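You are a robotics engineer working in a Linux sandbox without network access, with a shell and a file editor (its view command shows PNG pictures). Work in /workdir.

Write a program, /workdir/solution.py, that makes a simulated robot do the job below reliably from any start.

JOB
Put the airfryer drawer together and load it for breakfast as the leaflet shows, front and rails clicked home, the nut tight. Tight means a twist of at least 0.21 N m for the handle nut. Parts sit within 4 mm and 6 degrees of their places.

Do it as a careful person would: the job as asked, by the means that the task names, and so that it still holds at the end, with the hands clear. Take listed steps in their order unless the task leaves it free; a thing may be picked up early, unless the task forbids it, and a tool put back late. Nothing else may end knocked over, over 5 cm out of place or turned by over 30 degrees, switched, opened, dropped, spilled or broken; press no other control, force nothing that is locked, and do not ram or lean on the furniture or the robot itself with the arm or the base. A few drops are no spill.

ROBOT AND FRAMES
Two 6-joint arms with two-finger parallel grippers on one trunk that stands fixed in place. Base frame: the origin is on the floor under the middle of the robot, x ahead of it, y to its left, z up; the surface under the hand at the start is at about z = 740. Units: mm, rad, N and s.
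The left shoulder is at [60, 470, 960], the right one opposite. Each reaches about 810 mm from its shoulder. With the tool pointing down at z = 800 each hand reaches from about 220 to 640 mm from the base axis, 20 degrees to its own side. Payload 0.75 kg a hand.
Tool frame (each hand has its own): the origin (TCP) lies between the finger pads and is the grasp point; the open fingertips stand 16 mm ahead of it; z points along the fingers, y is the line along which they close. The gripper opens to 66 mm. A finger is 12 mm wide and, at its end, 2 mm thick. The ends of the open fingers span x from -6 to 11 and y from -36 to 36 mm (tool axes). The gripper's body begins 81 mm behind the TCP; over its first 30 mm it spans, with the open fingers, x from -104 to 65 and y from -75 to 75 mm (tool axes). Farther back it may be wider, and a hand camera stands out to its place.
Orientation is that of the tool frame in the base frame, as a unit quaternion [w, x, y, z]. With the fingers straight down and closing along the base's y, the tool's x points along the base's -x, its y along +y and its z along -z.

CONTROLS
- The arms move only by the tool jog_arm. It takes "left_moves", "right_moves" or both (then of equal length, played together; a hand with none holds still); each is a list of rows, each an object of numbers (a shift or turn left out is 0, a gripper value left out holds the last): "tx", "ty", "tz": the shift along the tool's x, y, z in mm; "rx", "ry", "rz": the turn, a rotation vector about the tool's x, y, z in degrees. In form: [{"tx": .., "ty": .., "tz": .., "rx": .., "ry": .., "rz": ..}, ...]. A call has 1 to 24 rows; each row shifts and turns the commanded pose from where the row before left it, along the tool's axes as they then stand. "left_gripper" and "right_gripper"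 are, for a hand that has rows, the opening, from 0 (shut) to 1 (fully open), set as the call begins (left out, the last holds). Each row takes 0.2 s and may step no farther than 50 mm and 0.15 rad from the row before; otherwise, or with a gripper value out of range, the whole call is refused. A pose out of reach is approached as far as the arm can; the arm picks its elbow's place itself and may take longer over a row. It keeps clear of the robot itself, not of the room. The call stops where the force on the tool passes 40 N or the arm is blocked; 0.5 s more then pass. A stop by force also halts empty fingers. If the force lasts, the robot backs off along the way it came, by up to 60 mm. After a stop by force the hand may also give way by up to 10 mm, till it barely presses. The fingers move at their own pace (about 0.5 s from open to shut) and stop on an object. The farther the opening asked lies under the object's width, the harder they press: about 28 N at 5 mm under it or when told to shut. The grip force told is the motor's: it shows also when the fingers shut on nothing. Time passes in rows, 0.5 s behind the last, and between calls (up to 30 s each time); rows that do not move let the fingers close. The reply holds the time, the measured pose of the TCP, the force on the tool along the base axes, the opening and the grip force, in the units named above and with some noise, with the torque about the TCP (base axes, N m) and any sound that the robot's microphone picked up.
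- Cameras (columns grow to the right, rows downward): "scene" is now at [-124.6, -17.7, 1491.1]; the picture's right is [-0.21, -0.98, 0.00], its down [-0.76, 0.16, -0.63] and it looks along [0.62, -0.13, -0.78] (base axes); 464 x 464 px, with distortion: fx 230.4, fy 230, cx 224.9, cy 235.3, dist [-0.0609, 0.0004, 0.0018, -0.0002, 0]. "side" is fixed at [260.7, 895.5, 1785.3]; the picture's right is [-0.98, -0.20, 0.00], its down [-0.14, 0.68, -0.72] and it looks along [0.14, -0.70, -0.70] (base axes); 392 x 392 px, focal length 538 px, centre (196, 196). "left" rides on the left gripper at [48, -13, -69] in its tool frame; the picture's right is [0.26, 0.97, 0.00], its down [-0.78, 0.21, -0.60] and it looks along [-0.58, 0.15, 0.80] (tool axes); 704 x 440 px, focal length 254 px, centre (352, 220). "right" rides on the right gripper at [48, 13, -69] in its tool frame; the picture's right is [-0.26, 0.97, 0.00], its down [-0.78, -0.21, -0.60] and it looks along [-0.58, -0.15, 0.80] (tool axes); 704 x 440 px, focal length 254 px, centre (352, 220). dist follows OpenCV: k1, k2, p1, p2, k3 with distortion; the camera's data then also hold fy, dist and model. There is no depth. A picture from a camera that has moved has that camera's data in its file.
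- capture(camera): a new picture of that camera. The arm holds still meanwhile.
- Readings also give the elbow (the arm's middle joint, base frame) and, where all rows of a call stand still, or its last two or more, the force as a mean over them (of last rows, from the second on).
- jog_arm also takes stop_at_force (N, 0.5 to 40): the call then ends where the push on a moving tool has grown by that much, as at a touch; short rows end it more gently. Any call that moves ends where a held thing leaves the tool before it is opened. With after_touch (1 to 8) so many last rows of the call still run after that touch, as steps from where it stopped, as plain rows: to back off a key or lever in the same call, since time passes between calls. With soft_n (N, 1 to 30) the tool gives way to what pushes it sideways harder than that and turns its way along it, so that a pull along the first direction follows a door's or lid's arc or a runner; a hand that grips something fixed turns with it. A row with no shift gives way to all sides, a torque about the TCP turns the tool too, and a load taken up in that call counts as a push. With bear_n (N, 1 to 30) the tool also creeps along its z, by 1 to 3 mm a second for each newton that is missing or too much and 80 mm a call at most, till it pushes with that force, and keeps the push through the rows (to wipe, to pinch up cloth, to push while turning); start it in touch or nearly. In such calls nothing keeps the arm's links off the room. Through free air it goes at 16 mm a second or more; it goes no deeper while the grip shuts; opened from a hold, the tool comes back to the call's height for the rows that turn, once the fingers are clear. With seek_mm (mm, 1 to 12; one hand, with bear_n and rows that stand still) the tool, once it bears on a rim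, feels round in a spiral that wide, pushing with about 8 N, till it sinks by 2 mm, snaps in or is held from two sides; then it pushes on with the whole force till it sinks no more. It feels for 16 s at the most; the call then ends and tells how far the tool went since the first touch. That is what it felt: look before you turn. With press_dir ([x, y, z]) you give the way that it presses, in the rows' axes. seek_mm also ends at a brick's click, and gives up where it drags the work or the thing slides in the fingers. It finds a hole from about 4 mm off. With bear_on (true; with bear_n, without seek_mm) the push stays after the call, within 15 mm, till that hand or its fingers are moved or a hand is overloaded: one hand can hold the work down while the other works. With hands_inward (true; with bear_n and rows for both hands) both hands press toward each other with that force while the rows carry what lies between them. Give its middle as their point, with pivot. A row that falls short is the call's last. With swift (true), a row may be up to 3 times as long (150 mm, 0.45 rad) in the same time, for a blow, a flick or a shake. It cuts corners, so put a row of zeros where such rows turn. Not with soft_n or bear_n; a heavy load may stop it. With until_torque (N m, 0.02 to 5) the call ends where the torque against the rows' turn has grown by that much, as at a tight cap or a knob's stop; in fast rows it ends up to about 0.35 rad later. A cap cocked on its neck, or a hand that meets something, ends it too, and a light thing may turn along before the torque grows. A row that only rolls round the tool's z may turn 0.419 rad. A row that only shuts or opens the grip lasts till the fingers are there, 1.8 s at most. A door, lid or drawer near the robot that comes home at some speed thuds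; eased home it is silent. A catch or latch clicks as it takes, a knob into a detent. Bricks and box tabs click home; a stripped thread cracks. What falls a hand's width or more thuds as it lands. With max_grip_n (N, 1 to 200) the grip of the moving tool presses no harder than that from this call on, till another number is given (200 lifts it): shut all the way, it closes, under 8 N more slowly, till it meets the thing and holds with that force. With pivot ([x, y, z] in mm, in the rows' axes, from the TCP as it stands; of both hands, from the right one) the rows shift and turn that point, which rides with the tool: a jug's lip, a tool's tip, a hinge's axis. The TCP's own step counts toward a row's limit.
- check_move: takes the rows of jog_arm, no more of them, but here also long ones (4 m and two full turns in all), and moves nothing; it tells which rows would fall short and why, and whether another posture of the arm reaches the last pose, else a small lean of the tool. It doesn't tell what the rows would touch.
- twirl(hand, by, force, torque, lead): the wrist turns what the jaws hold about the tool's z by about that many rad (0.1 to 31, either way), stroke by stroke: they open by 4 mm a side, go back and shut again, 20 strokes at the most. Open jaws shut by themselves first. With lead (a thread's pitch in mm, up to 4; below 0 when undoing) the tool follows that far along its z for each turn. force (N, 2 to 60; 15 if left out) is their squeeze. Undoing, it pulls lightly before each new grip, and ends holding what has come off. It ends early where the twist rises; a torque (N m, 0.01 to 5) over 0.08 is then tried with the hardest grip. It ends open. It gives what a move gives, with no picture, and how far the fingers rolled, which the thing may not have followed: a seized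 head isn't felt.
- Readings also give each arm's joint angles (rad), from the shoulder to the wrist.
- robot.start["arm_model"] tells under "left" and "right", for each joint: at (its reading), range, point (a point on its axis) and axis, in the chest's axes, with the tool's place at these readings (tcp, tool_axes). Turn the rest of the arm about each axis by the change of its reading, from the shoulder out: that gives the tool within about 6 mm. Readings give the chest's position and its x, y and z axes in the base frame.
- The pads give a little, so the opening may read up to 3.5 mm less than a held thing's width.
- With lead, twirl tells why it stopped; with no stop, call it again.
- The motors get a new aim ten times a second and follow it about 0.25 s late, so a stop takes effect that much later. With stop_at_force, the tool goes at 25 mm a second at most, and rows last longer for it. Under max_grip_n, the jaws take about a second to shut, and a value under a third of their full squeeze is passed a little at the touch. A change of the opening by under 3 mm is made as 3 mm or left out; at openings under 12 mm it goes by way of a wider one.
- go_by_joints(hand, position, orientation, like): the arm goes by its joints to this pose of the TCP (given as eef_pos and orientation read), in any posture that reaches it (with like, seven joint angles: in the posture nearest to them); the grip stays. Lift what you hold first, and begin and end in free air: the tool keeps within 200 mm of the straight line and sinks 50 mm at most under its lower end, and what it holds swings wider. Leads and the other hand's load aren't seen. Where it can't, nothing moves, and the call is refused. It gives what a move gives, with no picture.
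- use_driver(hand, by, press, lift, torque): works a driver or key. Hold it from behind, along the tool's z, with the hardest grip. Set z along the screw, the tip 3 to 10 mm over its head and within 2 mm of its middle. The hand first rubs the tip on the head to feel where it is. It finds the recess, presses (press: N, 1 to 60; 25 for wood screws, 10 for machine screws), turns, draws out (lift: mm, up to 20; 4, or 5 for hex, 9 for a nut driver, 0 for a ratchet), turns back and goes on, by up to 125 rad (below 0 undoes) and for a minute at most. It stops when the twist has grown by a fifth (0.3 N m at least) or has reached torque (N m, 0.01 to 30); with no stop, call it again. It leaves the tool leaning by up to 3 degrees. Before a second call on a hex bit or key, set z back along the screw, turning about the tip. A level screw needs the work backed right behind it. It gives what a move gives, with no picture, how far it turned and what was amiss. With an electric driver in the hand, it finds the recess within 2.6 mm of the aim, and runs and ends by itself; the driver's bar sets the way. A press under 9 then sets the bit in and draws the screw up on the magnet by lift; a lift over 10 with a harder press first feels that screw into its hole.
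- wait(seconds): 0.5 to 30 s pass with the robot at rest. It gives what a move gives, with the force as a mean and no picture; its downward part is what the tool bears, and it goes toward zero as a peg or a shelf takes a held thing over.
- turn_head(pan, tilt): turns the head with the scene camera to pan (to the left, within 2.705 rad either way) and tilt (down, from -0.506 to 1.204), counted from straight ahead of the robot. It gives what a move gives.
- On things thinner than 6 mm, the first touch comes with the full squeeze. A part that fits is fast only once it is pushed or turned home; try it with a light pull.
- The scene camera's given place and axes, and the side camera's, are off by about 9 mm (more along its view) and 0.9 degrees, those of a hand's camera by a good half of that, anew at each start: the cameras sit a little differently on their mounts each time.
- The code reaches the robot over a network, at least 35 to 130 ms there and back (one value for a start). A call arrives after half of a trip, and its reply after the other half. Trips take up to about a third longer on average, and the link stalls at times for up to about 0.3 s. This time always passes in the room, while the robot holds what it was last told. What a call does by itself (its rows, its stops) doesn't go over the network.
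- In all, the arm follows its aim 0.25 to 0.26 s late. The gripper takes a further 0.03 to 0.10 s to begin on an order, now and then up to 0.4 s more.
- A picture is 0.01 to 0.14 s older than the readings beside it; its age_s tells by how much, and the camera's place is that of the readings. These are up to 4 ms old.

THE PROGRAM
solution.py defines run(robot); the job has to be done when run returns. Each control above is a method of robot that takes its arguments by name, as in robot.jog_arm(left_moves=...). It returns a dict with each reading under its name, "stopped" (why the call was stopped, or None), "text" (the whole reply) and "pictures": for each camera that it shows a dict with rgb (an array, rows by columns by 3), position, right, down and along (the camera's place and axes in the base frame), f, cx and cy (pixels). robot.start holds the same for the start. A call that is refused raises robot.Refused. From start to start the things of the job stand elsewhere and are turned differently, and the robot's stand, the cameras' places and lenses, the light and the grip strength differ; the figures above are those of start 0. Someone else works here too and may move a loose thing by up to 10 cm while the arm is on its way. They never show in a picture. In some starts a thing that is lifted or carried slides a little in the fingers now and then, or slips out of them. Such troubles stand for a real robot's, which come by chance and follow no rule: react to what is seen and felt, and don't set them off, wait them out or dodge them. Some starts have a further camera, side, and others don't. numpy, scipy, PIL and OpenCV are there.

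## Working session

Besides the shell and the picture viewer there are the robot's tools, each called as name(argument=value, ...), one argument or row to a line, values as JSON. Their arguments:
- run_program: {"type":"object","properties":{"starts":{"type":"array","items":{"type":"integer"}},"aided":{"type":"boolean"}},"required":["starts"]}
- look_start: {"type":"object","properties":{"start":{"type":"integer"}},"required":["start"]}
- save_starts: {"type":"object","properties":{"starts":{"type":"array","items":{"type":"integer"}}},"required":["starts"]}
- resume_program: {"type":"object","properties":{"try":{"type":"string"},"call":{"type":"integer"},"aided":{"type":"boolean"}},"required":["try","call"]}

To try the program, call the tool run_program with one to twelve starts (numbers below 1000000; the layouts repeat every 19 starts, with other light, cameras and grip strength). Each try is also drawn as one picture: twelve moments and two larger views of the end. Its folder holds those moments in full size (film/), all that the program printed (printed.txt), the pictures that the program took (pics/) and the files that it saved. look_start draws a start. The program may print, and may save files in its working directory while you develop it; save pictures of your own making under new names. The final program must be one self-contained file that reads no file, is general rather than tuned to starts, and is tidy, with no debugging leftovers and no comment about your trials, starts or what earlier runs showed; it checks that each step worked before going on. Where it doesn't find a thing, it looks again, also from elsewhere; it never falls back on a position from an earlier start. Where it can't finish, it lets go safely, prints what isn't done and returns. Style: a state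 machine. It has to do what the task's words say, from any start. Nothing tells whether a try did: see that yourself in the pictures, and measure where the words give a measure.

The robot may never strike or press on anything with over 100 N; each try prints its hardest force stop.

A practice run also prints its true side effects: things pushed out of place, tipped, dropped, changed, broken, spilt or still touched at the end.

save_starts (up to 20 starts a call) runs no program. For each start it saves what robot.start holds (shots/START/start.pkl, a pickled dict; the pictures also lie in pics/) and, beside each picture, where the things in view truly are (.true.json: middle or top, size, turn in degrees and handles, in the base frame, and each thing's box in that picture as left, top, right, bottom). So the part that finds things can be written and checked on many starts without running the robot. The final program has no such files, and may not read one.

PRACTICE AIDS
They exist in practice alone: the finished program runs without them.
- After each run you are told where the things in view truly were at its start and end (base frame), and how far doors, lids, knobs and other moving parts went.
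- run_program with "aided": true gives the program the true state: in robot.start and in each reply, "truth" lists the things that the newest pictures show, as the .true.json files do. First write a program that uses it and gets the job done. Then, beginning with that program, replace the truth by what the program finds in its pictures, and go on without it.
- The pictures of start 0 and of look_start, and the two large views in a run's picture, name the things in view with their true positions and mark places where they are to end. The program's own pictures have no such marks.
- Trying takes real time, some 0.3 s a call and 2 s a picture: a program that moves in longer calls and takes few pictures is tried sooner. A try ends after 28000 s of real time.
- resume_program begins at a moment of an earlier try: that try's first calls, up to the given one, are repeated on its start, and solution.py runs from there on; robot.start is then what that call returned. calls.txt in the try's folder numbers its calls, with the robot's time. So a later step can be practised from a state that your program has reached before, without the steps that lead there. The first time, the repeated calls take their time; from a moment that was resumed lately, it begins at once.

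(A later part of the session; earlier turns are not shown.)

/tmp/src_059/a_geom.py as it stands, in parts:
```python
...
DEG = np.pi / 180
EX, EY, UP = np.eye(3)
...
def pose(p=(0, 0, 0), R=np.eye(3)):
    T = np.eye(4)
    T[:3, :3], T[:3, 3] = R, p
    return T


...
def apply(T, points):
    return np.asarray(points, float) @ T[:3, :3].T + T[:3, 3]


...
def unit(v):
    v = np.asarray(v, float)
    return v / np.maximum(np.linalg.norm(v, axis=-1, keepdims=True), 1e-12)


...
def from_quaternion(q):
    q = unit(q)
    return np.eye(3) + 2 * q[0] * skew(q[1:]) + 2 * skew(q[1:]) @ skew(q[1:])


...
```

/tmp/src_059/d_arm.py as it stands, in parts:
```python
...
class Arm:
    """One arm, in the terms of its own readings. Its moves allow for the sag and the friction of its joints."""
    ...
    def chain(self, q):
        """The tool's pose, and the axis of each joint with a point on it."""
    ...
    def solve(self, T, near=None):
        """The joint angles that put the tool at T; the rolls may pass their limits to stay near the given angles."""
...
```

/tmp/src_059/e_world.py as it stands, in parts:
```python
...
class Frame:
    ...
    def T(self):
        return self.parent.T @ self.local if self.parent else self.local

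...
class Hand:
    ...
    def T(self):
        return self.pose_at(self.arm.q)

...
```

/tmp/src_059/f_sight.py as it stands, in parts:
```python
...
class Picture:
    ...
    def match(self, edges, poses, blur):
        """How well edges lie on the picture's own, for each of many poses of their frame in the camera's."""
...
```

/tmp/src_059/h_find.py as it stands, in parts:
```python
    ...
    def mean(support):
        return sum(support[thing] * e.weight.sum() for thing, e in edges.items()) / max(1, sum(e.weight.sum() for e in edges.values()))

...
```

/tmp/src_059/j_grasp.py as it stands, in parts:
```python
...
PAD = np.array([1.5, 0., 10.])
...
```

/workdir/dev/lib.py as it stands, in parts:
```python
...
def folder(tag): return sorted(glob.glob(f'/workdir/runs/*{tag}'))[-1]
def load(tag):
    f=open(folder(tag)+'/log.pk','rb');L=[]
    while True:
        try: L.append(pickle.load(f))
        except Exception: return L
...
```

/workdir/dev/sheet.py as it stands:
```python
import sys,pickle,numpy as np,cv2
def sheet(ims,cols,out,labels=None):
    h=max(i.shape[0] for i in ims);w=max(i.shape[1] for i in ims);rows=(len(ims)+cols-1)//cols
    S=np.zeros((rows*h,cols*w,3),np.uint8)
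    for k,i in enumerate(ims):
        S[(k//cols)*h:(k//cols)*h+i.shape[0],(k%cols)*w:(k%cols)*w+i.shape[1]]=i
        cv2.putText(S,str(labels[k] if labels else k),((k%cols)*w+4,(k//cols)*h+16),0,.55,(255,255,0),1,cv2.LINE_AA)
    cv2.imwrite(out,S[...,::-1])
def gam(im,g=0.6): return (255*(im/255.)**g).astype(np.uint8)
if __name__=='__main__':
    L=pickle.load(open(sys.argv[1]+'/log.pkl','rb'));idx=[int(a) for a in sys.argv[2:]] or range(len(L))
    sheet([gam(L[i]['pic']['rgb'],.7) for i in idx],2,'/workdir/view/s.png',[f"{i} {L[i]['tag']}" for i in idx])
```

View /workdir/view/s.png

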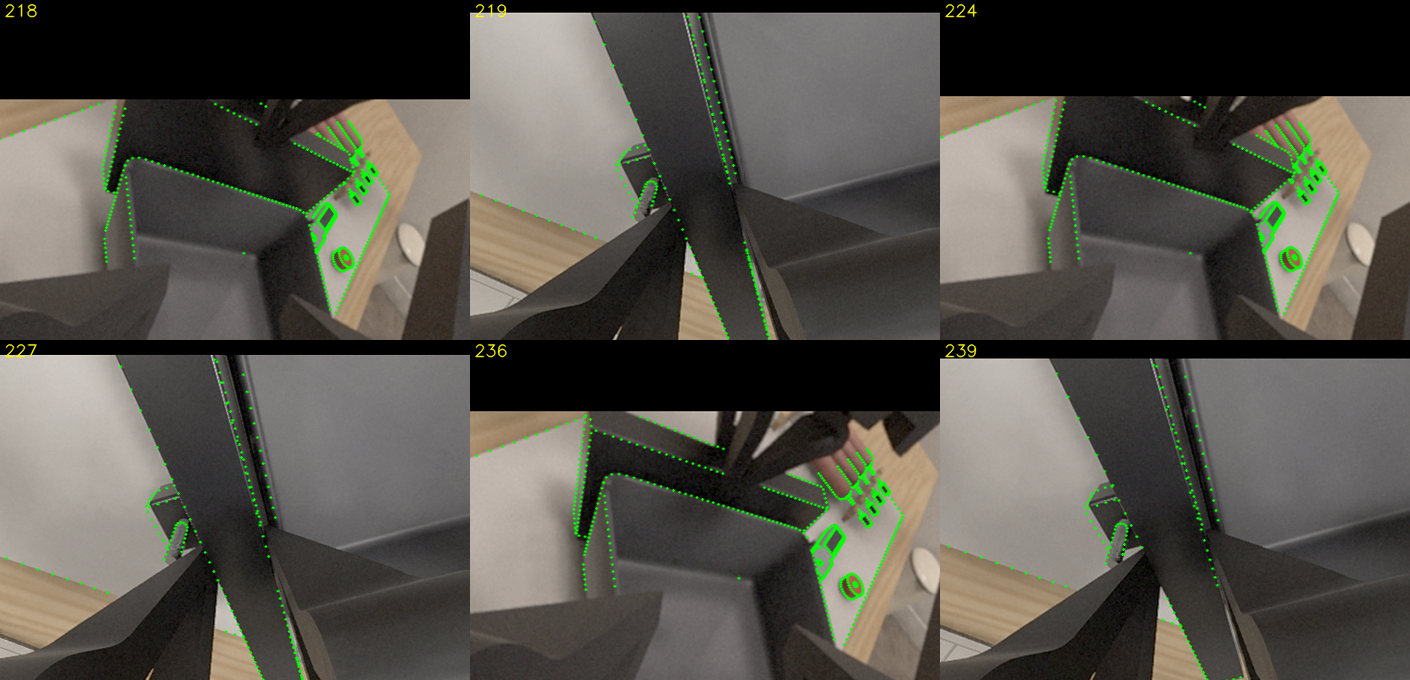

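```bash
cd /workdir/dev; export OMP_NUM_THREADS=1 OPENBLAS_NUM_THREADS=1 PYTHONPATH=.:$PYTHONPATH; for f in ../runs/04[8-9]*/trace.txt ../runs/05[0-6]*/trace.txt; do grep -q "put together" $f && echo "$(grep -c 'snap' $f) $(echo $f | cut -d/ -f3)"; done | sort | awk '{c[$1]++; if($1!=3) print} END{for(k in c) print k,c[k]}'; cat > /tmp/a.py <<'E'
from lib import *
import pickle
rows=[]
for d in sorted(glob.glob('/workdir/runs/05[2346]_*/log.pk')):
    tag=d.split('/')[-2];prev=None;part={}
    import re
    cur=None
    for l in open(folder(tag)+'/trace.txt'):
        m=re.match(r'\[(\d+)\] == fetch (\w+)',l)
        if m: part[int(m[1])]=m[2]
    for e in load(tag):
        r=e[3]
        if e[1]=='jog_arm' and 'bear_n' in e[2] and 'seek_mm' not in e[2]:
            s='right' if 'right_moves' in e[2] else 'left'
            p=part[max(k for k in part if k<e[0])]
            rows.append(dict(tag=tag,n=e[0],side=s,part=p,F=e[2]['bear_n'],dir=e[2]['press_dir'],T=pose(r[s+'_eef_pos'],from_quaternion(r[s+'_orientation'])),T0=pose(prev[s+'_eef_pos'],from_quaternion(prev[s+'_orientation'])),f=np.array(r[s+'_wrist_force']),f0=np.array(prev[s+'_wrist_force']),heard=r.get('heard'),dt=r['clock']-prev['clock']))
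        if 'right_eef_pos' in r: prev=r
pickle.dump(rows,open('/tmp/bears.pk','wb'));print(len(rows))
E
python3 /tmp/a.py
```

```text
2 048_start323
4 052_start413
2 1
3 68
4 1
146
```

```bash
cd /workdir/dev; export OMP_NUM_THREADS=1 OPENBLAS_NUM_THREADS=1 PYTHONPATH=.:$PYTHONPATH; cat > /tmp/b.py <<'E'
from lib import *
from scipy.optimize import least_squares
rows=pickle.load(open('/tmp/bears.pk','rb'));A={s:Arm(None,s) for s in('left','right')}
for r in rows:
    a=A[r['side']];q=a.solve(r['T']);T,ax,pt=a.chain(q);tip=apply(T,PAD);r['J']=np.cross(ax,tip-pt).T
    r['d']=apply(r['T'],PAD)-apply(r['T0'],PAD);r['out']=unit((tip-a.shoulder)*[1,1,0]);r['lean']=np.arccos(-T[2,2])/DEG
def pred(r,K):
    C=r['J']@np.diag(1/K)@r['J'].T/1000;f=np.linalg.solve(C,UP);return f[:2]/f[2]*r['f'][2]
K0=np.array([43,265,227,10,37,10.])
R=[r for r in rows if r['f'][2]>10]
print(len(R),'rms lateral',np.sqrt(np.mean([r['f'][:2]@r['f'][:2] for r in R])),'resid',np.sqrt(np.mean([np.sum((r['f'][:2]-pred(r,K0))**2) for r in R])))
s=least_squares(lambda x:np.r_[np.concatenate([r['f'][:2]-pred(r,K0*np.exp(x)) for r in R]),x*2],np.zeros(6),loss='soft_l1',f_scale=2)
K=K0*np.exp(s.x);print(K*265/K[1],np.sqrt(np.mean([np.sum((r['f'][:2]-pred(r,K))**2) for r in R])))
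for r in R[::4]:
    B=np.array([r['out'][:2],np.cross(UP,r['out'])[:2]])
    print(r['tag'][-3:],r['n'],r['part'],r['side'][0],f"lean{r['lean']:.0f} F{r['F']:.0f} fz{r['f'][2]:.0f}",'lat',B@r['f'][:2],'pred',B@pred(r,K0),'moved',B@r['d'][:2],round(r['d'][2],1),r['heard'],round(r['dt'],1))
E
python3 /tmp/b.py
```

```text
146 rms lateral 9.7585192847141 resid 5.9877460472304
[ 11.44 265.    55.08   4.06   6.59   3.23] 4.848833696096942
400 168 front r lean11 F16 fz14 lat [ 1.32 -1.23] pred [-7.93  0.05] moved [2.95 3.16] -16.5 snap 3.8
411 209 front r lean2 F16 fz18 lat [-3.28 -1.08] pred [-6.05 -0.16] moved [-0.19  0.35] -0.9 snap 3.6
412 996 rail r lean3 F19 fz21 lat [-1.75  0.64] pred [-6.87  0.12] moved [ 0.23 -0.48] -2.0 snap 3.5
413 1007 rail l lean21 F19 fz20 lat [-10.96  -0.38] pred [-16.1   -0.01] moved [ 3.72 -0.09] -2.2 snap 3.5
416 952 rail l lean33 F19 fz17 lat [-15.64   1.15] pred [-16.57   1.06] moved [6.61 0.57] -1.4 snap 3.4
417 875 rail l lean2 F19 fz20 lat [-9.06 -1.08] pred [-8.15  0.07] moved [0.73 0.22] -0.7 None 3.5
419 244 front r lean1 F16 fz16 lat [-3.29 -1.83] pred [-6.39 -0.06] moved [1.47 0.62] -3.5 None 2.8
419 1015 rail l lean17 F19 fz19 lat [-27.14  -1.48] pred [-13.55   0.51] moved [ 4.87 -1.55] -3.7 snap 3.3
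421 283 front r lean2 F16 fz18 lat [ 2.4  -2.42] pred [-6.85 -0.17] moved [-0.01  1.37] -1.3 snap 2.9
422 829 rail l lean20 F19 fz20 lat [-14.94   0.74] pred [-15.29   0.56] moved [3.62 0.15] -2.4 snap 5.2
423 792 rail r lean3 F19 fz21 lat [-3.85  1.33] pred [-8.82 -0.23] moved [0.16 0.12] -1.1 snap 3.4
425 287 front r lean1 F16 fz17 lat [-2.62  1.7 ] pred [-6.37  0.06] moved [1.69 1.14] -2.0 snap 3.5
426 201 front r lean10 F16 fz16 lat [-3.19  1.81] pred [-3.9   0.42] moved [ 0.18 -0.02] -1.4 snap 2.9
427 948 rail r lean32 F25 fz22 lat [-19.04  -0.95] pred [-20.04  -1.41] moved [ 6.83 -2.16] -2.0 snap 3.4
429 300 front r lean5 F16 fz17 lat [-6.15 -2.2 ] pred [-7.89 -0.05] moved [0.52 2.45] -2.8 snap 3.0
431 368 front r lean2 F16 fz18 lat [3.75 1.1 ] pred [-6.47  0.1 ] moved [0.64 0.04] -1.1 snap 3.2
432 990 rail r lean1 F19 fz19 lat [-6.47 -0.46] pred [-6.75  0.05] moved [ 0.4  -0.25] -1.0 snap 3.2
436 817 rail r lean2 F19 fz20 lat [-2.4  -0.73] pred [-7.92 -0.19] moved [ 0.55 -0.4 ] -1.2 snap 3.5
424 908 rail l lean34 F25 fz23 lat [-19.76  -0.05] pred [-24.98   0.24] moved [7.95 2.02] -2.6 snap 3.6
430 834 rail r lean2 F19 fz20 lat [-1.51  0.57] pred [-6.78 -0.19] moved [ 0.24 -0.07] -1.1 snap 3.2
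437 237 front r lean6 F21 fz22 lat [-15.01  -1.31] pred [-9.93 -0.45] moved [ 5.65 -0.17] -0.8 None 3.5
437 1170 rail l lean20 F19 fz20 lat [-12.95  -0.25] pred [-15.08  -0.2 ] moved [1.23 0.46] -2.9 snap 3.3
439 978 rail r lean4 F19 fz21 lat [-5.08  0.18] pred [-8.43  0.41] moved [ 0.24 -0.51] -1.1 snap 4.5
441 247 front r lean7 F16 fz18 lat [-3.32  1.57] pred [-8.61 -0.1 ] moved [0.06 0.74] -1.3 snap 3.3
442 181 front r lean5 F16 fz17 lat [2.89 2.98] pred [-6.66 -0.38] moved [-0.16  1.27] -1.2 snap 3.4
444 879 rail l lean43 F19 fz20 lat [-9.09  2.89] pred [-20.29   1.84] moved [2.34 0.48] -1.3 None 3.3
448 872 rail r lean4 F19 fz20 lat [-9.46  0.85] pred [-7.33  0.3 ] moved [-0.13 -0.27] -1.1 snap 3.1
453 1030 rail l lean32 F19 fz19 lat [-5.42 -1.96] pred [-18.3   -0.96] moved [1.78 1.07] -2.5 snap 4.5
424 973 rail l lean11 F25 fz28 lat [-15.63   0.42] pred [-15.28  -0.71] moved [0.98 0.49] -2.5 snap 5.3
437 969 rail l lean20 F19 fz20 lat [-7.73  0.79] pred [-15.65  -0.19] moved [0.37 0.26] -1.5 snap 3.3
439 1019 rail l lean19 F19 fz21 lat [-12.37  -0.3 ] pred [-15.93   0.4 ] moved [1.42 0.35] -2.1 snap 3.2
444 1191 rail r lean2 F19 fz20 lat [-1.49  0.03] pred [-6.79  0.12] moved [-0.21 -0.13] -1.3 snap 3.5
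455 162 front r lean3 F16 fz18 lat [-2.88 -0.92] pred [-6.92 -0.21] moved [ 0.5  -0.38] -1.4 snap 3.1
456 884 rail r lean12 F19 fz20 lat [-10.79  -0.3 ] pred [-10.46  -0.68] moved [-0.19 -0.32] -2.5 snap 3.6
457 929 rail l lean33 F25 fz23 lat [-17.83   0.24] pred [-22.94   1.  ] moved [7.82 1.5 ] -2.2 snap 3.5
458 963 rail r lean4 F19 fz20 lat [-2.33  1.05] pred [-7.91  0.41] moved [-0.19  0.31] -0.9 snap 3.5
459 1064 rail r lean1 F19 fz18 lat [-5.59 -0.75] pred [-6.8   0.07] moved [1.76 1.36] -5.7 None 3.5
```

```bash
cd /workdir; wc -l src/*.py; cat src/l_*.py
```

```text
   104 src/a_geom.py
   153 src/b_shape.py
   144 src/c_parts.py
   188 src/d_arm.py
   216 src/e_world.py
   222 src/f_sight.py
   119 src/g_world.py
   343 src/h_find.py
   159 src/i_move.py
    65 src/j_grasp.py
   413 src/k_plan.py
   382 src/l_hands.py
   495 src/m_job.py
  3003 total
# ---------------------------------------------------------------- taking parts and setting them down

STANDOFF, NUT_SWING, NUT_OPENING, NUT_TIGHT, NUT_LIMIT, HANDLE_LEAD = 85., 14 * DEG, 36., .24, .34, 1 * DEG


class Worker(Mover):
    """A hand that takes parts and sets them down, watching them through its camera."""

    def __init__(self, world, hand):
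        super().__init__(world, hand)
        self.mate, self.picture, self.seen, self.watching, self.frictions = None, None, {}, False, []

    # looking

    def look(self, thorough=False):
        """Takes a picture and fits all things to it; a loose part that doesn't show where it should is doubted.
        A thorough look first tries whether the pan, or the other hand's load, fits better a little way off."""
        world = self.world
        self.picture = world.take(self.hand)
        self.seen = track(world, self.picture)
        if thorough:
            regain(world, self.picture, self.mate.hand, spread(6., 1.), .72)
            regain(world, self.picture, world.pan, spread((6., 6., 1.), (.2, .2, 2.)), .7)
            self.seen = track(world, self.picture)
        for part in world.parts:
            sightings = [sighting for thing, sighting in self.seen.items() if thing is part or thing.rides_on(part)]
            amount = sum(sighting.amount for sighting in sightings)
            if part.parent is None and amount > 20:
                part.doubted = sum(each.share * each.amount for each in sightings) < (FAIR if part.doubted else .3) * amount

    def look_both(self):
        if self.mate.watching:
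            self.mate.look(thorough=True)
        self.look(thorough=True)

    def look_into_pan(self, doubt):
        """Looks from above, where the pan shows all round, at a plate that may lie so far off."""
        world = self.world
        self.face(world.pan.middle, 300)
        for thing in (world.pan, world.plate):
            thing.loosen(doubt * spread((1., 1., 0), (0, 0, .5)))
        self.look(thorough=True)

    def share(self, thing):
        return self.seen[thing].share if thing in self.seen else 0.

    def spot(self, part):
        """Makes sure of a part before the hand; a loose one may have been moved."""
        world = self.world
        self.look()
        if part.parent:
            sure = regain(world, self.picture, part, spread(4., 3.)) > .45
        else:
            take_white(world, self.picture)
            sure = find(world, self.picture, part, part.middle, 120, max(FAIR, self.share(part) + .02)) or self.share(part) > .5
        part.doubted = not sure
        if not sure:
            raise Trouble(f'the {part.name} is not where it was')
        if not part.carried:
            weigh_ends(world, self.picture, part)

    def watch(self, part, base):
        self.watching = super().watch(part, base)

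    # going about

    def go_aside(self):
        self.watching = False
        return super().go_aside()

    def park(self):
        """Goes aside; if the other hand is in the way, that goes first."""
        if not (self.go_aside() or (self.mate.go_aside() and self.go_aside())):
            raise Trouble(f'the {self.arm.side} hand has no free way aside')

    def travel(self, T):
        """Goes through free air to a pose, by way of its place at the side if need be."""
        if not self.reach_one([self.joints(T)]):
            self.park()
            if not self.reach_one([self.joints(T)]):
                self.hand.shunned.append(T)
                raise Trouble(f'the {self.arm.side} hand has no free way')

    # holding

    def pinches(self, grasp):
        return max(1., grasp.width - 5) < self.arm.width < grasp.width + 3

    def check_hold(self, doubt=1.):
        """Makes sure that the part is still in the fingers, and sees how it sits there."""
        hand, part = self.hand, self.hand.held
        lever, before = part.local[:3, 3] - PAD, self.share(part)
        part.loosen(hinged(doubt * spread((1., .3, 1.), (2., 3., 1.)), lever))
        hand.catch_up(.15)
        self.look()
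        share = self.share(part)
        if share < max(.62, before - .05):
            share = regain(self.world, self.picture, part, hinged(spread((4., .4, 7.), (4., 10., 2.)), lever))
        if not self.pinches(hand.grasp) or share < .3:
            self.lose_hold()
            raise Trouble(f'the {part.name} has left the fingers')
        part.turn_like(hand.T @ inv(hand.grasp.T))

    def lose_hold(self):
        part = self.hand.held
        part.put(part.T, spread(4., 4.))
        part.found, part.votes, self.hand.held, self.hand.grasp = False, 0., None, None

    def approach(self, part, grasp, start):
        """Goes before a part that was at start, and tells whether it still is."""
        self.arm.grip(grasp.opening)
        self.travel(backed(start @ grasp.take, STANDOFF))
        self.spot(part)
        part.turn_like(start)
        return apart(part.T, start) < 12

    def close_on(self, part, grasp):
        hand = self.hand
        self.advance(backed(part.T @ grasp.take, 25), 10.)
        self.look()
        if part in self.seen and self.share(part) < .3:
            part.doubted = True
            raise Trouble(f'the {part.name} is no longer before the fingers')
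        self.come_to(backed(part.T @ grasp.take, 20), 1.)
        self.advance(part.T @ grasp.take, 5.)
        if not self.come_to(part.T @ grasp.take, 1.2, 2):
            raise Trouble(f'the fingers are held up beside the {part.name}')
        self.arm.grip(0, grasp.squeeze)
        if not self.pinches(grasp):
            self.arm.grip(grasp.opening)
            part.doubted = True
            raise Trouble(f'the fingers did not get the {part.name}')
        if part.parent is None:
            part.came_from = at_rest(self.world, part)
        local = inv(hand.T) @ part.T
        point, R = apply(local, grasp.point) * [1, 0, 1], rot(np.cross(local[:3, :3] @ grasp.T[:3, 1], EY)) @ local[:3, :3]
        part.put(pose(point - R @ grasp.point, R), hinged(spread((1.5, .4, 1.5), (2., 3., 1.)), -R @ grasp.point), hand)
        hand.held, hand.grasp, part.seated, part.fast = part, grasp, False, False

    def advance(self, goal, step, settle=True):
        stopped = self.glide(goal, step, settle)
        if stopped:
            raise Trouble(f'the {self.arm.side} hand was stopped: {stopped}')

    def rise(self, or_leave=False):
        """Lifts the held part off what it lies on, or out of its seat. If it doesn't come, it may be left there."""
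        part, start = self.hand.held, self.hand.T
        over_seat = part.seat.offset(part)[:3, 3]
        height = max(30., part.seat.entry + 15 - over_seat[2]) if np.linalg.norm(over_seat[:2]) < 30 else 30.
        stopped = self.glide(lifted(start, height), 6.)
        if stopped and or_leave and self.pinches(self.hand.grasp):
            self.feel_down()
            self.arm.grip(self.hand.grasp.release)
            self.lose_hold()
            self.world.pan.doubted = True
        if stopped:
            raise Trouble(f'the {self.arm.side} hand was stopped in lifting: {stopped}')
        self.check_hold()

    def drag(self, poses):
        """Slides the held pan through poses in short steps, and leaves off if it strays from them."""
        world, pan = self.world, self.hand.held
        way = [at_rest(world, pan), *poses]
        steps = [blend(A, B, share) for A, B in zip(way, way[1:]) for share in np.linspace(0, 1, int(apart(A, B) / 21) + 2)[1:]]
        for k, T in enumerate(steps + steps[-1:] * 3):
            self.advance(self.towing(T), 7., settle=False)
            lever = pan.local[:3, 3] - PAD
            swivel = np.c_[hinged(spread(1., 1.), lever), hinged(5 * DEG, lever)[:, 3:] @ self.hand.T[2, :3]]
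            pan.loosen(swivel)
            self.look()
            regain(world, self.picture, pan, swivel, .7)
            off = apart(at_rest(world, pan), T)
            if off > 24 or (off < 4 and k + 1 >= len(steps)):
                break

    def towing(self, T):
        """The tool's pose that takes the held pan to T. It swivels in the fingers, so they turn ahead by as much if they can."""
        hand, grasp = self.hand, self.hand.grasp
        swivel = rotvec(hand.T[:3, :3] @ (at_rest(self.world, hand.held) @ grasp.T)[:3, :3].T)[2]
        tools = np.array([lifted(T @ pose(grasp.point, rz(turn)) @ pose(-grasp.point) @ grasp.T, 1.)
                          for turn in np.linspace(np.clip(swivel, -22 * DEG, 22 * DEG), 0, 5)])
        return tools[np.argmax(np.isfinite(strain(hand, tools)))]

    def tool_for(self, T):
        return T @ inv(self.hand.held.local)

    def reaches_seat(self):
        """Whether the arm can bring the part to its seat as it now sits in the fingers."""
        seat = self.hand.held.seat
        tools = [self.tool_for(lifted(seat.T, height)) for height in (0, seat.entry + 5)]
        return all(self.arm.reaches(T, self.hand.joints_for(T)) for T in tools)

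    def carry(self, T):
        self.travel(self.tool_for(T))
        self.check_hold(.4)

    def line_up(self, target, within=1.2, tries=3):
        """Brings the held part to a pose that is told anew after each look; tells how far off it stays, its height counting less."""
        part = self.hand.held
        for _ in range(tries):
            free = self.come_to(self.tool_for(target()), .9 * within, 3)
            if self.mate.watching:
                self.mate.look()
            self.check_hold(.15)
            off = apart(lifted(part.T, .7 * (target()[2, 3] - part.T[2, 3])), target())
            if off < within or not free:
                break
        return off if free else np.inf

    def lower(self, T):
        self.advance(self.tool_for(T), 3., settle=False)

    def sink(self):
        """Lowers the held part into its seat in short steps, until it stays behind. Once it is in, it draws a loose base along."""
        part = self.hand.held
        seat, bias = part.seat, self.arm.bias.copy()
        for height in np.arange(seat.height(part) - 3, -7, -3):
            self.lower(lifted(seat.T if height > seat.entry - 7 else seat.goal, height))
            behind = seat.height(part) - height
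            if behind < 1.5:
                bias = self.arm.bias.copy()
            elif behind > 3.5:
                break
        self.arm.bias = bias
        self.touched(.5)

    def press(self, force, **how):
        self.arm.bear(force, self.hand.T[:3, :3].T @ -UP, **how)
        self.touched(1.)

    def perched(self):
        """If the held part is a rail with one end up on a lug of the pan, toward which end it slopes down; else 0."""
        part = self.hand.held
        offset = part.seat.offset(part)
        slope = rotvec(offset[:3, :3])[1] / DEG
        return np.sign(slope) * (part in self.world.rails and offset[2, 3] > 2 and abs(slope) > .7)

    def edge_over(self):
        """Takes the weight off a perched rail, and slides it until its low end bears against the other lug."""
        rail, way, bias = self.hand.held, self.perched(), self.arm.bias.copy()
        offset = rail.seat.offset(rail)
        steps = [pose((along, 0, 3.), offset[:3, :3]) for along in np.linspace(offset[0, 3], 6 * way, 4)]
        for step in steps + [pose((5 * way, 0, 1.)), pose((4 * way, 0, -1.))]:
            self.lower(rail.seat.T @ step)
            self.arm.bias = bias.copy()
        self.touched(1.)

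    def holds_fast(self):
        """Pulls lightly at the held part, and tells whether the pan comes along. If so, it sets them down again."""
        world, part, start, bias = self.world, self.hand.held, self.hand.T, self.arm.bias.copy()
        self.mate.watch(part, world.pan)
        self.look_both()
        self.glide(lifted(start, 15), 4.)
        self.arm.bias = bias.copy()
        watcher = self.mate if self.mate.watching else self
        regain(world, world.take(watcher.hand), world.pan, spread((3., 3., 7.), (2.5, 2.5, 1.)))
        fast = abs(part.seat.height(part)) < 5.5
        if fast:
            self.glide(start, 4.)
            self.arm.bias = bias
        world.pan.put(at_rest(world, world.pan), resting_doubt(world, world.pan, world.pan.T))
        self.look_both()
        return fast

    def touched(self, share):
        """The held part has borne on its base, which may have given way; looks how they stand now."""
        world, base = self.world, self.hand.held.seat.base
        world.pan.loosen(share * spread((3., 3., 0), (0, 0, 1.5)))
        if base is world.plate:
            base.loosen(spread((2., 2., 0), (0, 0, 1.)))
            for mould in world.moulds:
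                if mould.parent is base:
                    mould.loosen(spread((.7, .7, 0), 0))
        self.check_hold()
        if self.mate.watching:
            self.mate.look(thorough=True)

    def feel_down(self):
        """Lowers the held part until it meets something."""
        part = self.hand.held
        self.glide(lifted(self.hand.T, TABLE_TOP - apply(part.T, part.shape.all)[:, 2].min()), 4., False, stop_at_force=8.)

    def let_go(self):
        """Opens the fingers as far as they have room, and tells where the part was then. If they meet something, they ease off."""
        world, hand, grasp, part = self.world, self.hand, self.hand.grasp, self.hand.held
        T, width = part.T, max(grasp.release, self.arm.width)
        near = world.obstacles(but=[hand]) + [(part.shape, T)] * (not grasp.inside)
        while width + 3 <= min(OPEN, grasp.width + (18 if grasp.inside else 30)) and all(
                world.clear(hand_bodies(backed(hand.T, way), width + 3), near, 2.5) for way in (0, 25, 50)):
            width += 3
        self.arm.grip(width)
        if self.arm.width < width - 3:
            self.arm.grip(max(self.arm.width - 4, grasp.width + 3))
        hand.held = hand.grasp = None
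        hand.catch_up(.1)
        return T

    def put_down(self):
        """Leaves the held part standing where it is. The front tips easily, so it is let go by steps."""
        part = self.hand.held
        for spare in (4, 8, 12) if part is self.world.front else ():
            self.arm.grip(self.hand.grasp.width + spare)
        self.let_go()
        T = at_rest(self.world, part)
        part.put(T, resting_doubt(self.world, part, T))
        self.withdraw()

    def withdraw(self, way=60.):
        """Draws the fingers back; if they catch, it shuts them a little for that."""
        goal = backed(self.hand.T, way)
        if 'force' in (self.glide(goal, 10.) or ''):
            self.world.pan.doubted = True
            self.arm.grip(self.arm.width - 4)
            self.advance(goal, 5.)

    def poke(self, front, poke):
        """Pushes along a front that lies on its face, or presses down its foot until it falls back to lean on its boss."""
        self.advance(backed(poking(front.T, poke)[0], 20), 10.)
        self.look()
        self.arm.grip(0, 10.)
        self.come_to(backed(poking(front.T, poke)[0], 12), 1.)
        front.doubted, front.detours = True, front.detours + 1
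        for T in poking(front.T, poke):
            self.advance(T, 4., settle=False)
        self.advance(lifted(self.hand.T, 90), 10.)

    # turning the nut

    def centre_on_nut(self, way):
        """Looks at the nut, and puts the open fingers about it for a stroke."""
        world = self.world
        world.pan.loosen(spread((1.5, 1.5, .1), (.1, .1, .7)))
        world.nut.loosen(spread((.15, .15, .7), .3))
        world.handle.loosen(spread((.1, .1, .4), (.4, .8, 1.5)))
        self.look()
        if self.share(world.nut) < .55 and regain(world, self.picture, world.nut, spread((1.5, 1.5, 3.), 1.)) < .3:
            raise Trouble('the nut is not between the fingers')
        self.come_to(self.nut_grip(way), 1.)

    def nut_grip(self, way):
        nut = self.world.nut
        return nut_grips(pose(nut.T[:3, 3], nut.seat.T[:3, :3]))[way] @ pose(R=rz(-NUT_SWING))

    def stroke(self, way, firm):
        """Turns the nut by one short stroke, and tells the twist that it bore. A light stroke slips on a nut that is down."""
        arm, swing = self.arm, 2 * NUT_SWING
        stopped = arm.roll(0, 200., 4, swing, 10, until_torque=NUT_LIMIT) if firm else arm.roll(0, 15., 5, swing, 2)
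        if stopped:
            arm.grip(NUT_OPENING)
            self.centre_on_nut(way)
            return NUT_LIMIT * ('torque' in stopped)
        twist = arm.twist
        if arm.roll(NUT_OPENING, 200., 2, -swing, 2):
            raise Trouble('the fingers caught beside the nut')
        self.frictions.append(-arm.twist)
        return twist - np.mean(self.frictions)

    def stroke_back(self):
        for width, swing in ((NUT_OPENING, 2 * NUT_SWING), (0, -2 * NUT_SWING), (NUT_OPENING, 0)):
            if self.arm.roll(width, 200., 4, swing, 4):
                raise Trouble('the fingers caught in undoing the nut')

    def draw_straight(self, grasp):
        """Shuts the fingers about the end of the handle where that should be, a little ahead as the nut will take it along."""
        world, handle = self.world, self.world.handle

        def turn():
            return handle.T @ pose(R=rz(HANDLE_LEAD - yaw_of(handle.local))) @ inv(handle.T)

        self.advance(backed(turn() @ handle.T @ grasp.T, 20), 10.)
        self.advance(turn() @ handle.T @ grasp.T, 5.)
        self.come_to(turn() @ handle.T @ grasp.T, 1.)
        self.arm.grip(0, 10.)
        for _ in range(3):
            world.pan.loosen(spread((1.5, 1.5, .1), (.1, .1, .7)))
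            handle.loosen(spread((.7, .7, .4), (.8, .8, 3.)))
            self.look(thorough=True)
            if abs(HANDLE_LEAD - yaw_of(handle.local)) < 1.3 * DEG:
                break
            self.come_to(turn() @ self.hand.T, .8, 2)
        self.arm.grip(grasp.opening)
        self.withdraw()
```

```bash
cd /workdir; cat src/d_*.py
```

```text
# ---------------------------------------------------------------- an arm: kinematics and friction

UPPER_ARM, FOREARM, HAND = np.array([59.55, 0., 300.]), 300., 199.8
UPPER, CROOK, REACH = np.linalg.norm(UPPER_ARM), np.arctan2(UPPER_ARM[0], UPPER_ARM[2]), 598.
JOINT_LOW = np.array([-3., -1.75, .1, -2.6, .12, -3.])
JOINT_HIGH = np.array([3., 1.18, 3.05, 2.6, 2.15, 3.])
DOWN = np.diag([-1., 1., -1.])
OPEN = 66.
HAND_POINTS = np.array([(x, y, -90) for x in (-104, -48, 8, 65) for y in (-75, -25, 25, 75) if abs(x + 20) > 60 or abs(y) > 60]
                       + [(x, y, -170) for x in (-50, 50) for y in (-55, 55)]
                       + [(0, k * y, z) for k in (1, -1) for y, z in ((35, 16), (65, -40))], float)


class Trouble(Exception):
    """A step didn't go as planned."""


class Arm:
    """One arm, in the terms of its own readings. Its moves allow for the sag and the friction of its joints."""

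    def __init__(self, rig, side):
        self.rig, self.side = rig, side
        self.sign = 1 if side == 'right' else -1
        self.shoulder = np.array([60., -470. * self.sign, 960.])
        self.q, self.width, self.twist, self.fresh = None, OPEN, 0., False
        self.aim, self.bias, self.in_step = None, np.zeros(6), False

    def chain(self, q):
        """The tool's pose, and the axis of each joint with a point on it."""
        R0 = rz(q[0])
        R1 = R0 @ ry(q[1])
        R2 = R1 @ ry(q[2])
        R3 = R2 @ rz(q[3])
        R4 = R3 @ ry(q[4])
        elbow = self.shoulder + R1 @ UPPER_ARM
        wrist = elbow + R2[:, 2] * FOREARM
        return (pose(wrist + R4[:, 2] * HAND, R4 @ rz(q[5])),
                np.array([UP, R0[:, 1], R0[:, 1], R2[:, 2], R3[:, 1], R4[:, 2]]),
                np.array([self.shoulder, self.shoulder, elbow, wrist, wrist, wrist]))

    def forward(self, q):
        return self.chain(q)[0]

    def forearm(self, T):
        q = self.solve(T)
        return pose(self.shoulder + rz(q[0]) @ ry(q[1]) @ UPPER_ARM, rz(q[0]) @ ry(q[1] + q[2]))

    def stretch(self, T):
        """How far the wrist is from the shoulder with the tool at T, which may be many poses."""
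        return np.linalg.norm(T[..., :3, 3] - T[..., :3, 2] * HAND - self.shoulder, axis=-1)

    def solve(self, T, near=None):
        """The joint angles that put the tool at T; the rolls may pass their limits to stay near the given angles."""
        x, y, z = np.moveaxis(T[..., :3, 3] - T[..., :3, 2] * HAND - self.shoulder, -1, 0)
        bend = np.arccos(np.clip((x * x + y * y + z * z - UPPER ** 2 - FOREARM ** 2) / (2 * UPPER * FOREARM), -1, 1))
        q0, q2 = np.arctan2(y, x), bend + CROOK
        q1 = np.arctan2(np.hypot(x, y), z) - CROOK - np.arctan2(FOREARM * np.sin(bend), UPPER + FOREARM * np.cos(bend))
        c0, s0, c, s = (f(a)[..., None] for a in (q0, q1 + q2) for f in (np.cos, np.sin))
        out, aside, up = c0 * T[..., 0, :3] + s0 * T[..., 1, :3], c0 * T[..., 1, :3] - s0 * T[..., 0, :3], T[..., 2, :3]
        under, along = c * out - s * up, s * out + c * up
        q = np.stack([q0, q1, q2, np.arctan2(aside[..., 2], under[..., 2]), np.arccos(np.clip(along[..., 2], -1, 1)),
                      np.arctan2(along[..., 1], -along[..., 0])], -1)
        return q if near is None else near + wrap(q - near)

    @staticmethod
    def span(q):
        """How far the wrist is from the shoulder at these joint angles."""
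        return np.sqrt(UPPER ** 2 + FOREARM ** 2 + 2 * UPPER * FOREARM * np.cos(np.maximum(q[..., 2] - CROOK, 0)))

    def trunk_gap(self, T):
        """How far the hand keeps from the robot's trunk and the arm's pedestal with the tool at T, which may be many poses."""
        X = HAND_POINTS @ T[..., :3, :3].swapaxes(-1, -2) + T[..., None, :3, 3]
        trunk = np.maximum(X[..., 0] - 185, X[..., 2] - 830)
        pedestal = np.maximum(np.linalg.norm(X[..., :2] - self.shoulder[:2], axis=-1) - 99, X[..., 2] - 940)
        return np.minimum(trunk, pedestal).min(-1)

    def reaches(self, T, q, spare=0.):
        return (max(self.stretch(T) - 4, self.span(q)) < REACH - spare and np.all(q > JOINT_LOW) and np.all(q < JOINT_HIGH)
                and self.trunk_gap(T) > 3 * spare)

    def read(self, reply):
        self.q = self.solve(pose(reply[self.side + '_eef_pos'], from_quaternion(reply[self.side + '_orientation'])))
        self.width, self.fresh = reply[self.side + '_grip_width'], True
        self.twist = -self.forward(self.q)[:3, 2] @ reply[self.side + '_wrist_torque']

    def slack(self, q):
        """How far each joint's aim lies from it in the middle of its friction, and the half width of that."""
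        upper, fore, hand = np.sin(q[1] + .196), np.sin(q[1] + q[2]), np.hypot(*self.forward(q)[:2, 2])
        shoulder, elbow = 21.5 * upper + 6.5 * fore + 3.3 * hand, 9 * fore + 4 * hand
        return (np.array([0, -shoulder, -elbow, 0, -3, 0]) / 1000,
                np.array([4.5, 4.6 + .38 * abs(shoulder), 6, 2.3, 1.2, 4.5]) / 1000)

    def rows_to(self, aims):
        """The rows that take the command through these joint angles."""
        rows, aims = [], aims[::-1]
        while aims:
            step = inv(self.forward(self.aim)) @ self.forward(aims[-1])
            shift, turn = step[:3, 3], rotvec(step[:3, :3])
            n = int(max(np.linalg.norm(shift) / 45, np.linalg.norm(turn) / .14)) + 1
            if n > 1:
                aims += list(np.linspace(aims[-1], self.aim, n + 1)[1:-1])
            else:
                rows.append(dict(zip(('tx', 'ty', 'tz', 'rx', 'ry', 'rz'), map(float, np.r_[shift, turn / DEG]))))
                self.aim = aims.pop()
        return rows

    def jog(self, rows, **how):
        """Plays rows; tells why they were stopped or fell short, if they did."""
        for k in range(0, len(rows), 24):
            reply = self.rig.call('jog_arm', **{self.side + '_moves': rows[k:k + 24]}, **how)
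            if reply['stopped']:
                self.lose_step()
                return reply['stopped']
            if 'out of reach' in reply['text']:
                self.lose_step()
                self.fall_in_step()
                return 'the pose is out of reach'
        return None

    def follow(self, path, settle=False, **how):
        """Goes through the joint angles of path. With settle, the joints end in the middle of their friction."""
        lean, last, aims = np.zeros(6), self.q, []
        for q in path:
            lean = np.clip(lean + (q - last) / .002, -1, 1)
            sag, band = self.slack(q)
            aims.append(q + sag + self.bias + band * lean)
            last = q
        if settle:
            aims += [aims[-1], aims[-1], aims[-1] - band * lean * [1, 1, 1, 0, 0, 0]]
        start = self.q
        stopped = self.jog(self.rows_to(aims), **how)
        if not stopped:
            moved = np.abs(self.q - start) > .002
            self.bias += np.where(moved, .6, .3) * np.clip(path[-1] - self.q, -.03, .03) * [1, 1, 1, .5, .5, .5]
        return stopped

    def lose_step(self):
        """A stop leaves the command at the measured pose."""
        self.aim, self.in_step = self.q, False

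    def fall_in_step(self):
        """Gives the arm an absolute command for the place where it is, which ends any push."""
        bias = self.bias * self.in_step
        aim = self.q + self.slack(self.q)[0] + bias
        T = self.forward(aim)
        like = np.insert(aim * [self.sign, 1, 1, self.sign, 1, self.sign], 2, 0)
        try:
            self.rig.call('go_by_joints', hand=self.side, position=T[:3, 3].tolist(),
                          orientation=to_quaternion(T[:3, :3]), like=like.tolist())
            self.aim, self.bias, self.in_step = aim, bias, True
        except Trouble:
            self.in_step = False

    def bear(self, force, way, rows=8, **how):
        """Lets the tool creep along a way in its own axes until it presses with force, and eases off again."""
        self.rig.call('jog_arm', **{self.side + '_moves': [{'tz': 0}] * rows}, bear_n=force, press_dir=way.tolist(), **how)
        self.aim = self.q
        self.fall_in_step()

    def grip(self, width, squeeze=200., rows=({'tz': 0},), **how):
        return self.jog(list(rows), **{self.side + '_gripper': float(np.clip(width / OPEN, 0, 1))}, max_grip_n=squeeze, **how)

    def roll(self, width, squeeze, wait, angle, steps, **how):
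        """Sets the grip, waits some rows for the fingers, and turns the tool about its own z."""
        self.aim = self.aim + [0, 0, 0, 0, 0, angle]
        return self.grip(width, squeeze, [{'tz': 0}] * wait + [{'rz': float(angle / DEG / steps)}] * steps, **how)


class Rig:
    """The robot: both arms, and whether its microphone has heard a catch take."""

    def __init__(self, robot):
        self.robot, self.clicked = robot, False
        self.arms = {side: Arm(self, side) for side in ('left', 'right')}
        for arm in self.arms.values():
            arm.read(robot.start)
            arm.aim = arm.q + arm.slack(arm.q)[0]

    def call(self, control, **arguments):
        try:
            reply = getattr(self.robot, control)(**arguments)
        except self.robot.Refused as refusal:
            raise Trouble(f'{control} was refused: {refusal}')
        for arm in self.arms.values():
            if arm.side + '_eef_pos' in reply:
                arm.read(reply)
        self.clicked |= any(sound in str(reply.get('heard')) for sound in ('snap', 'click'))
        return reply
```

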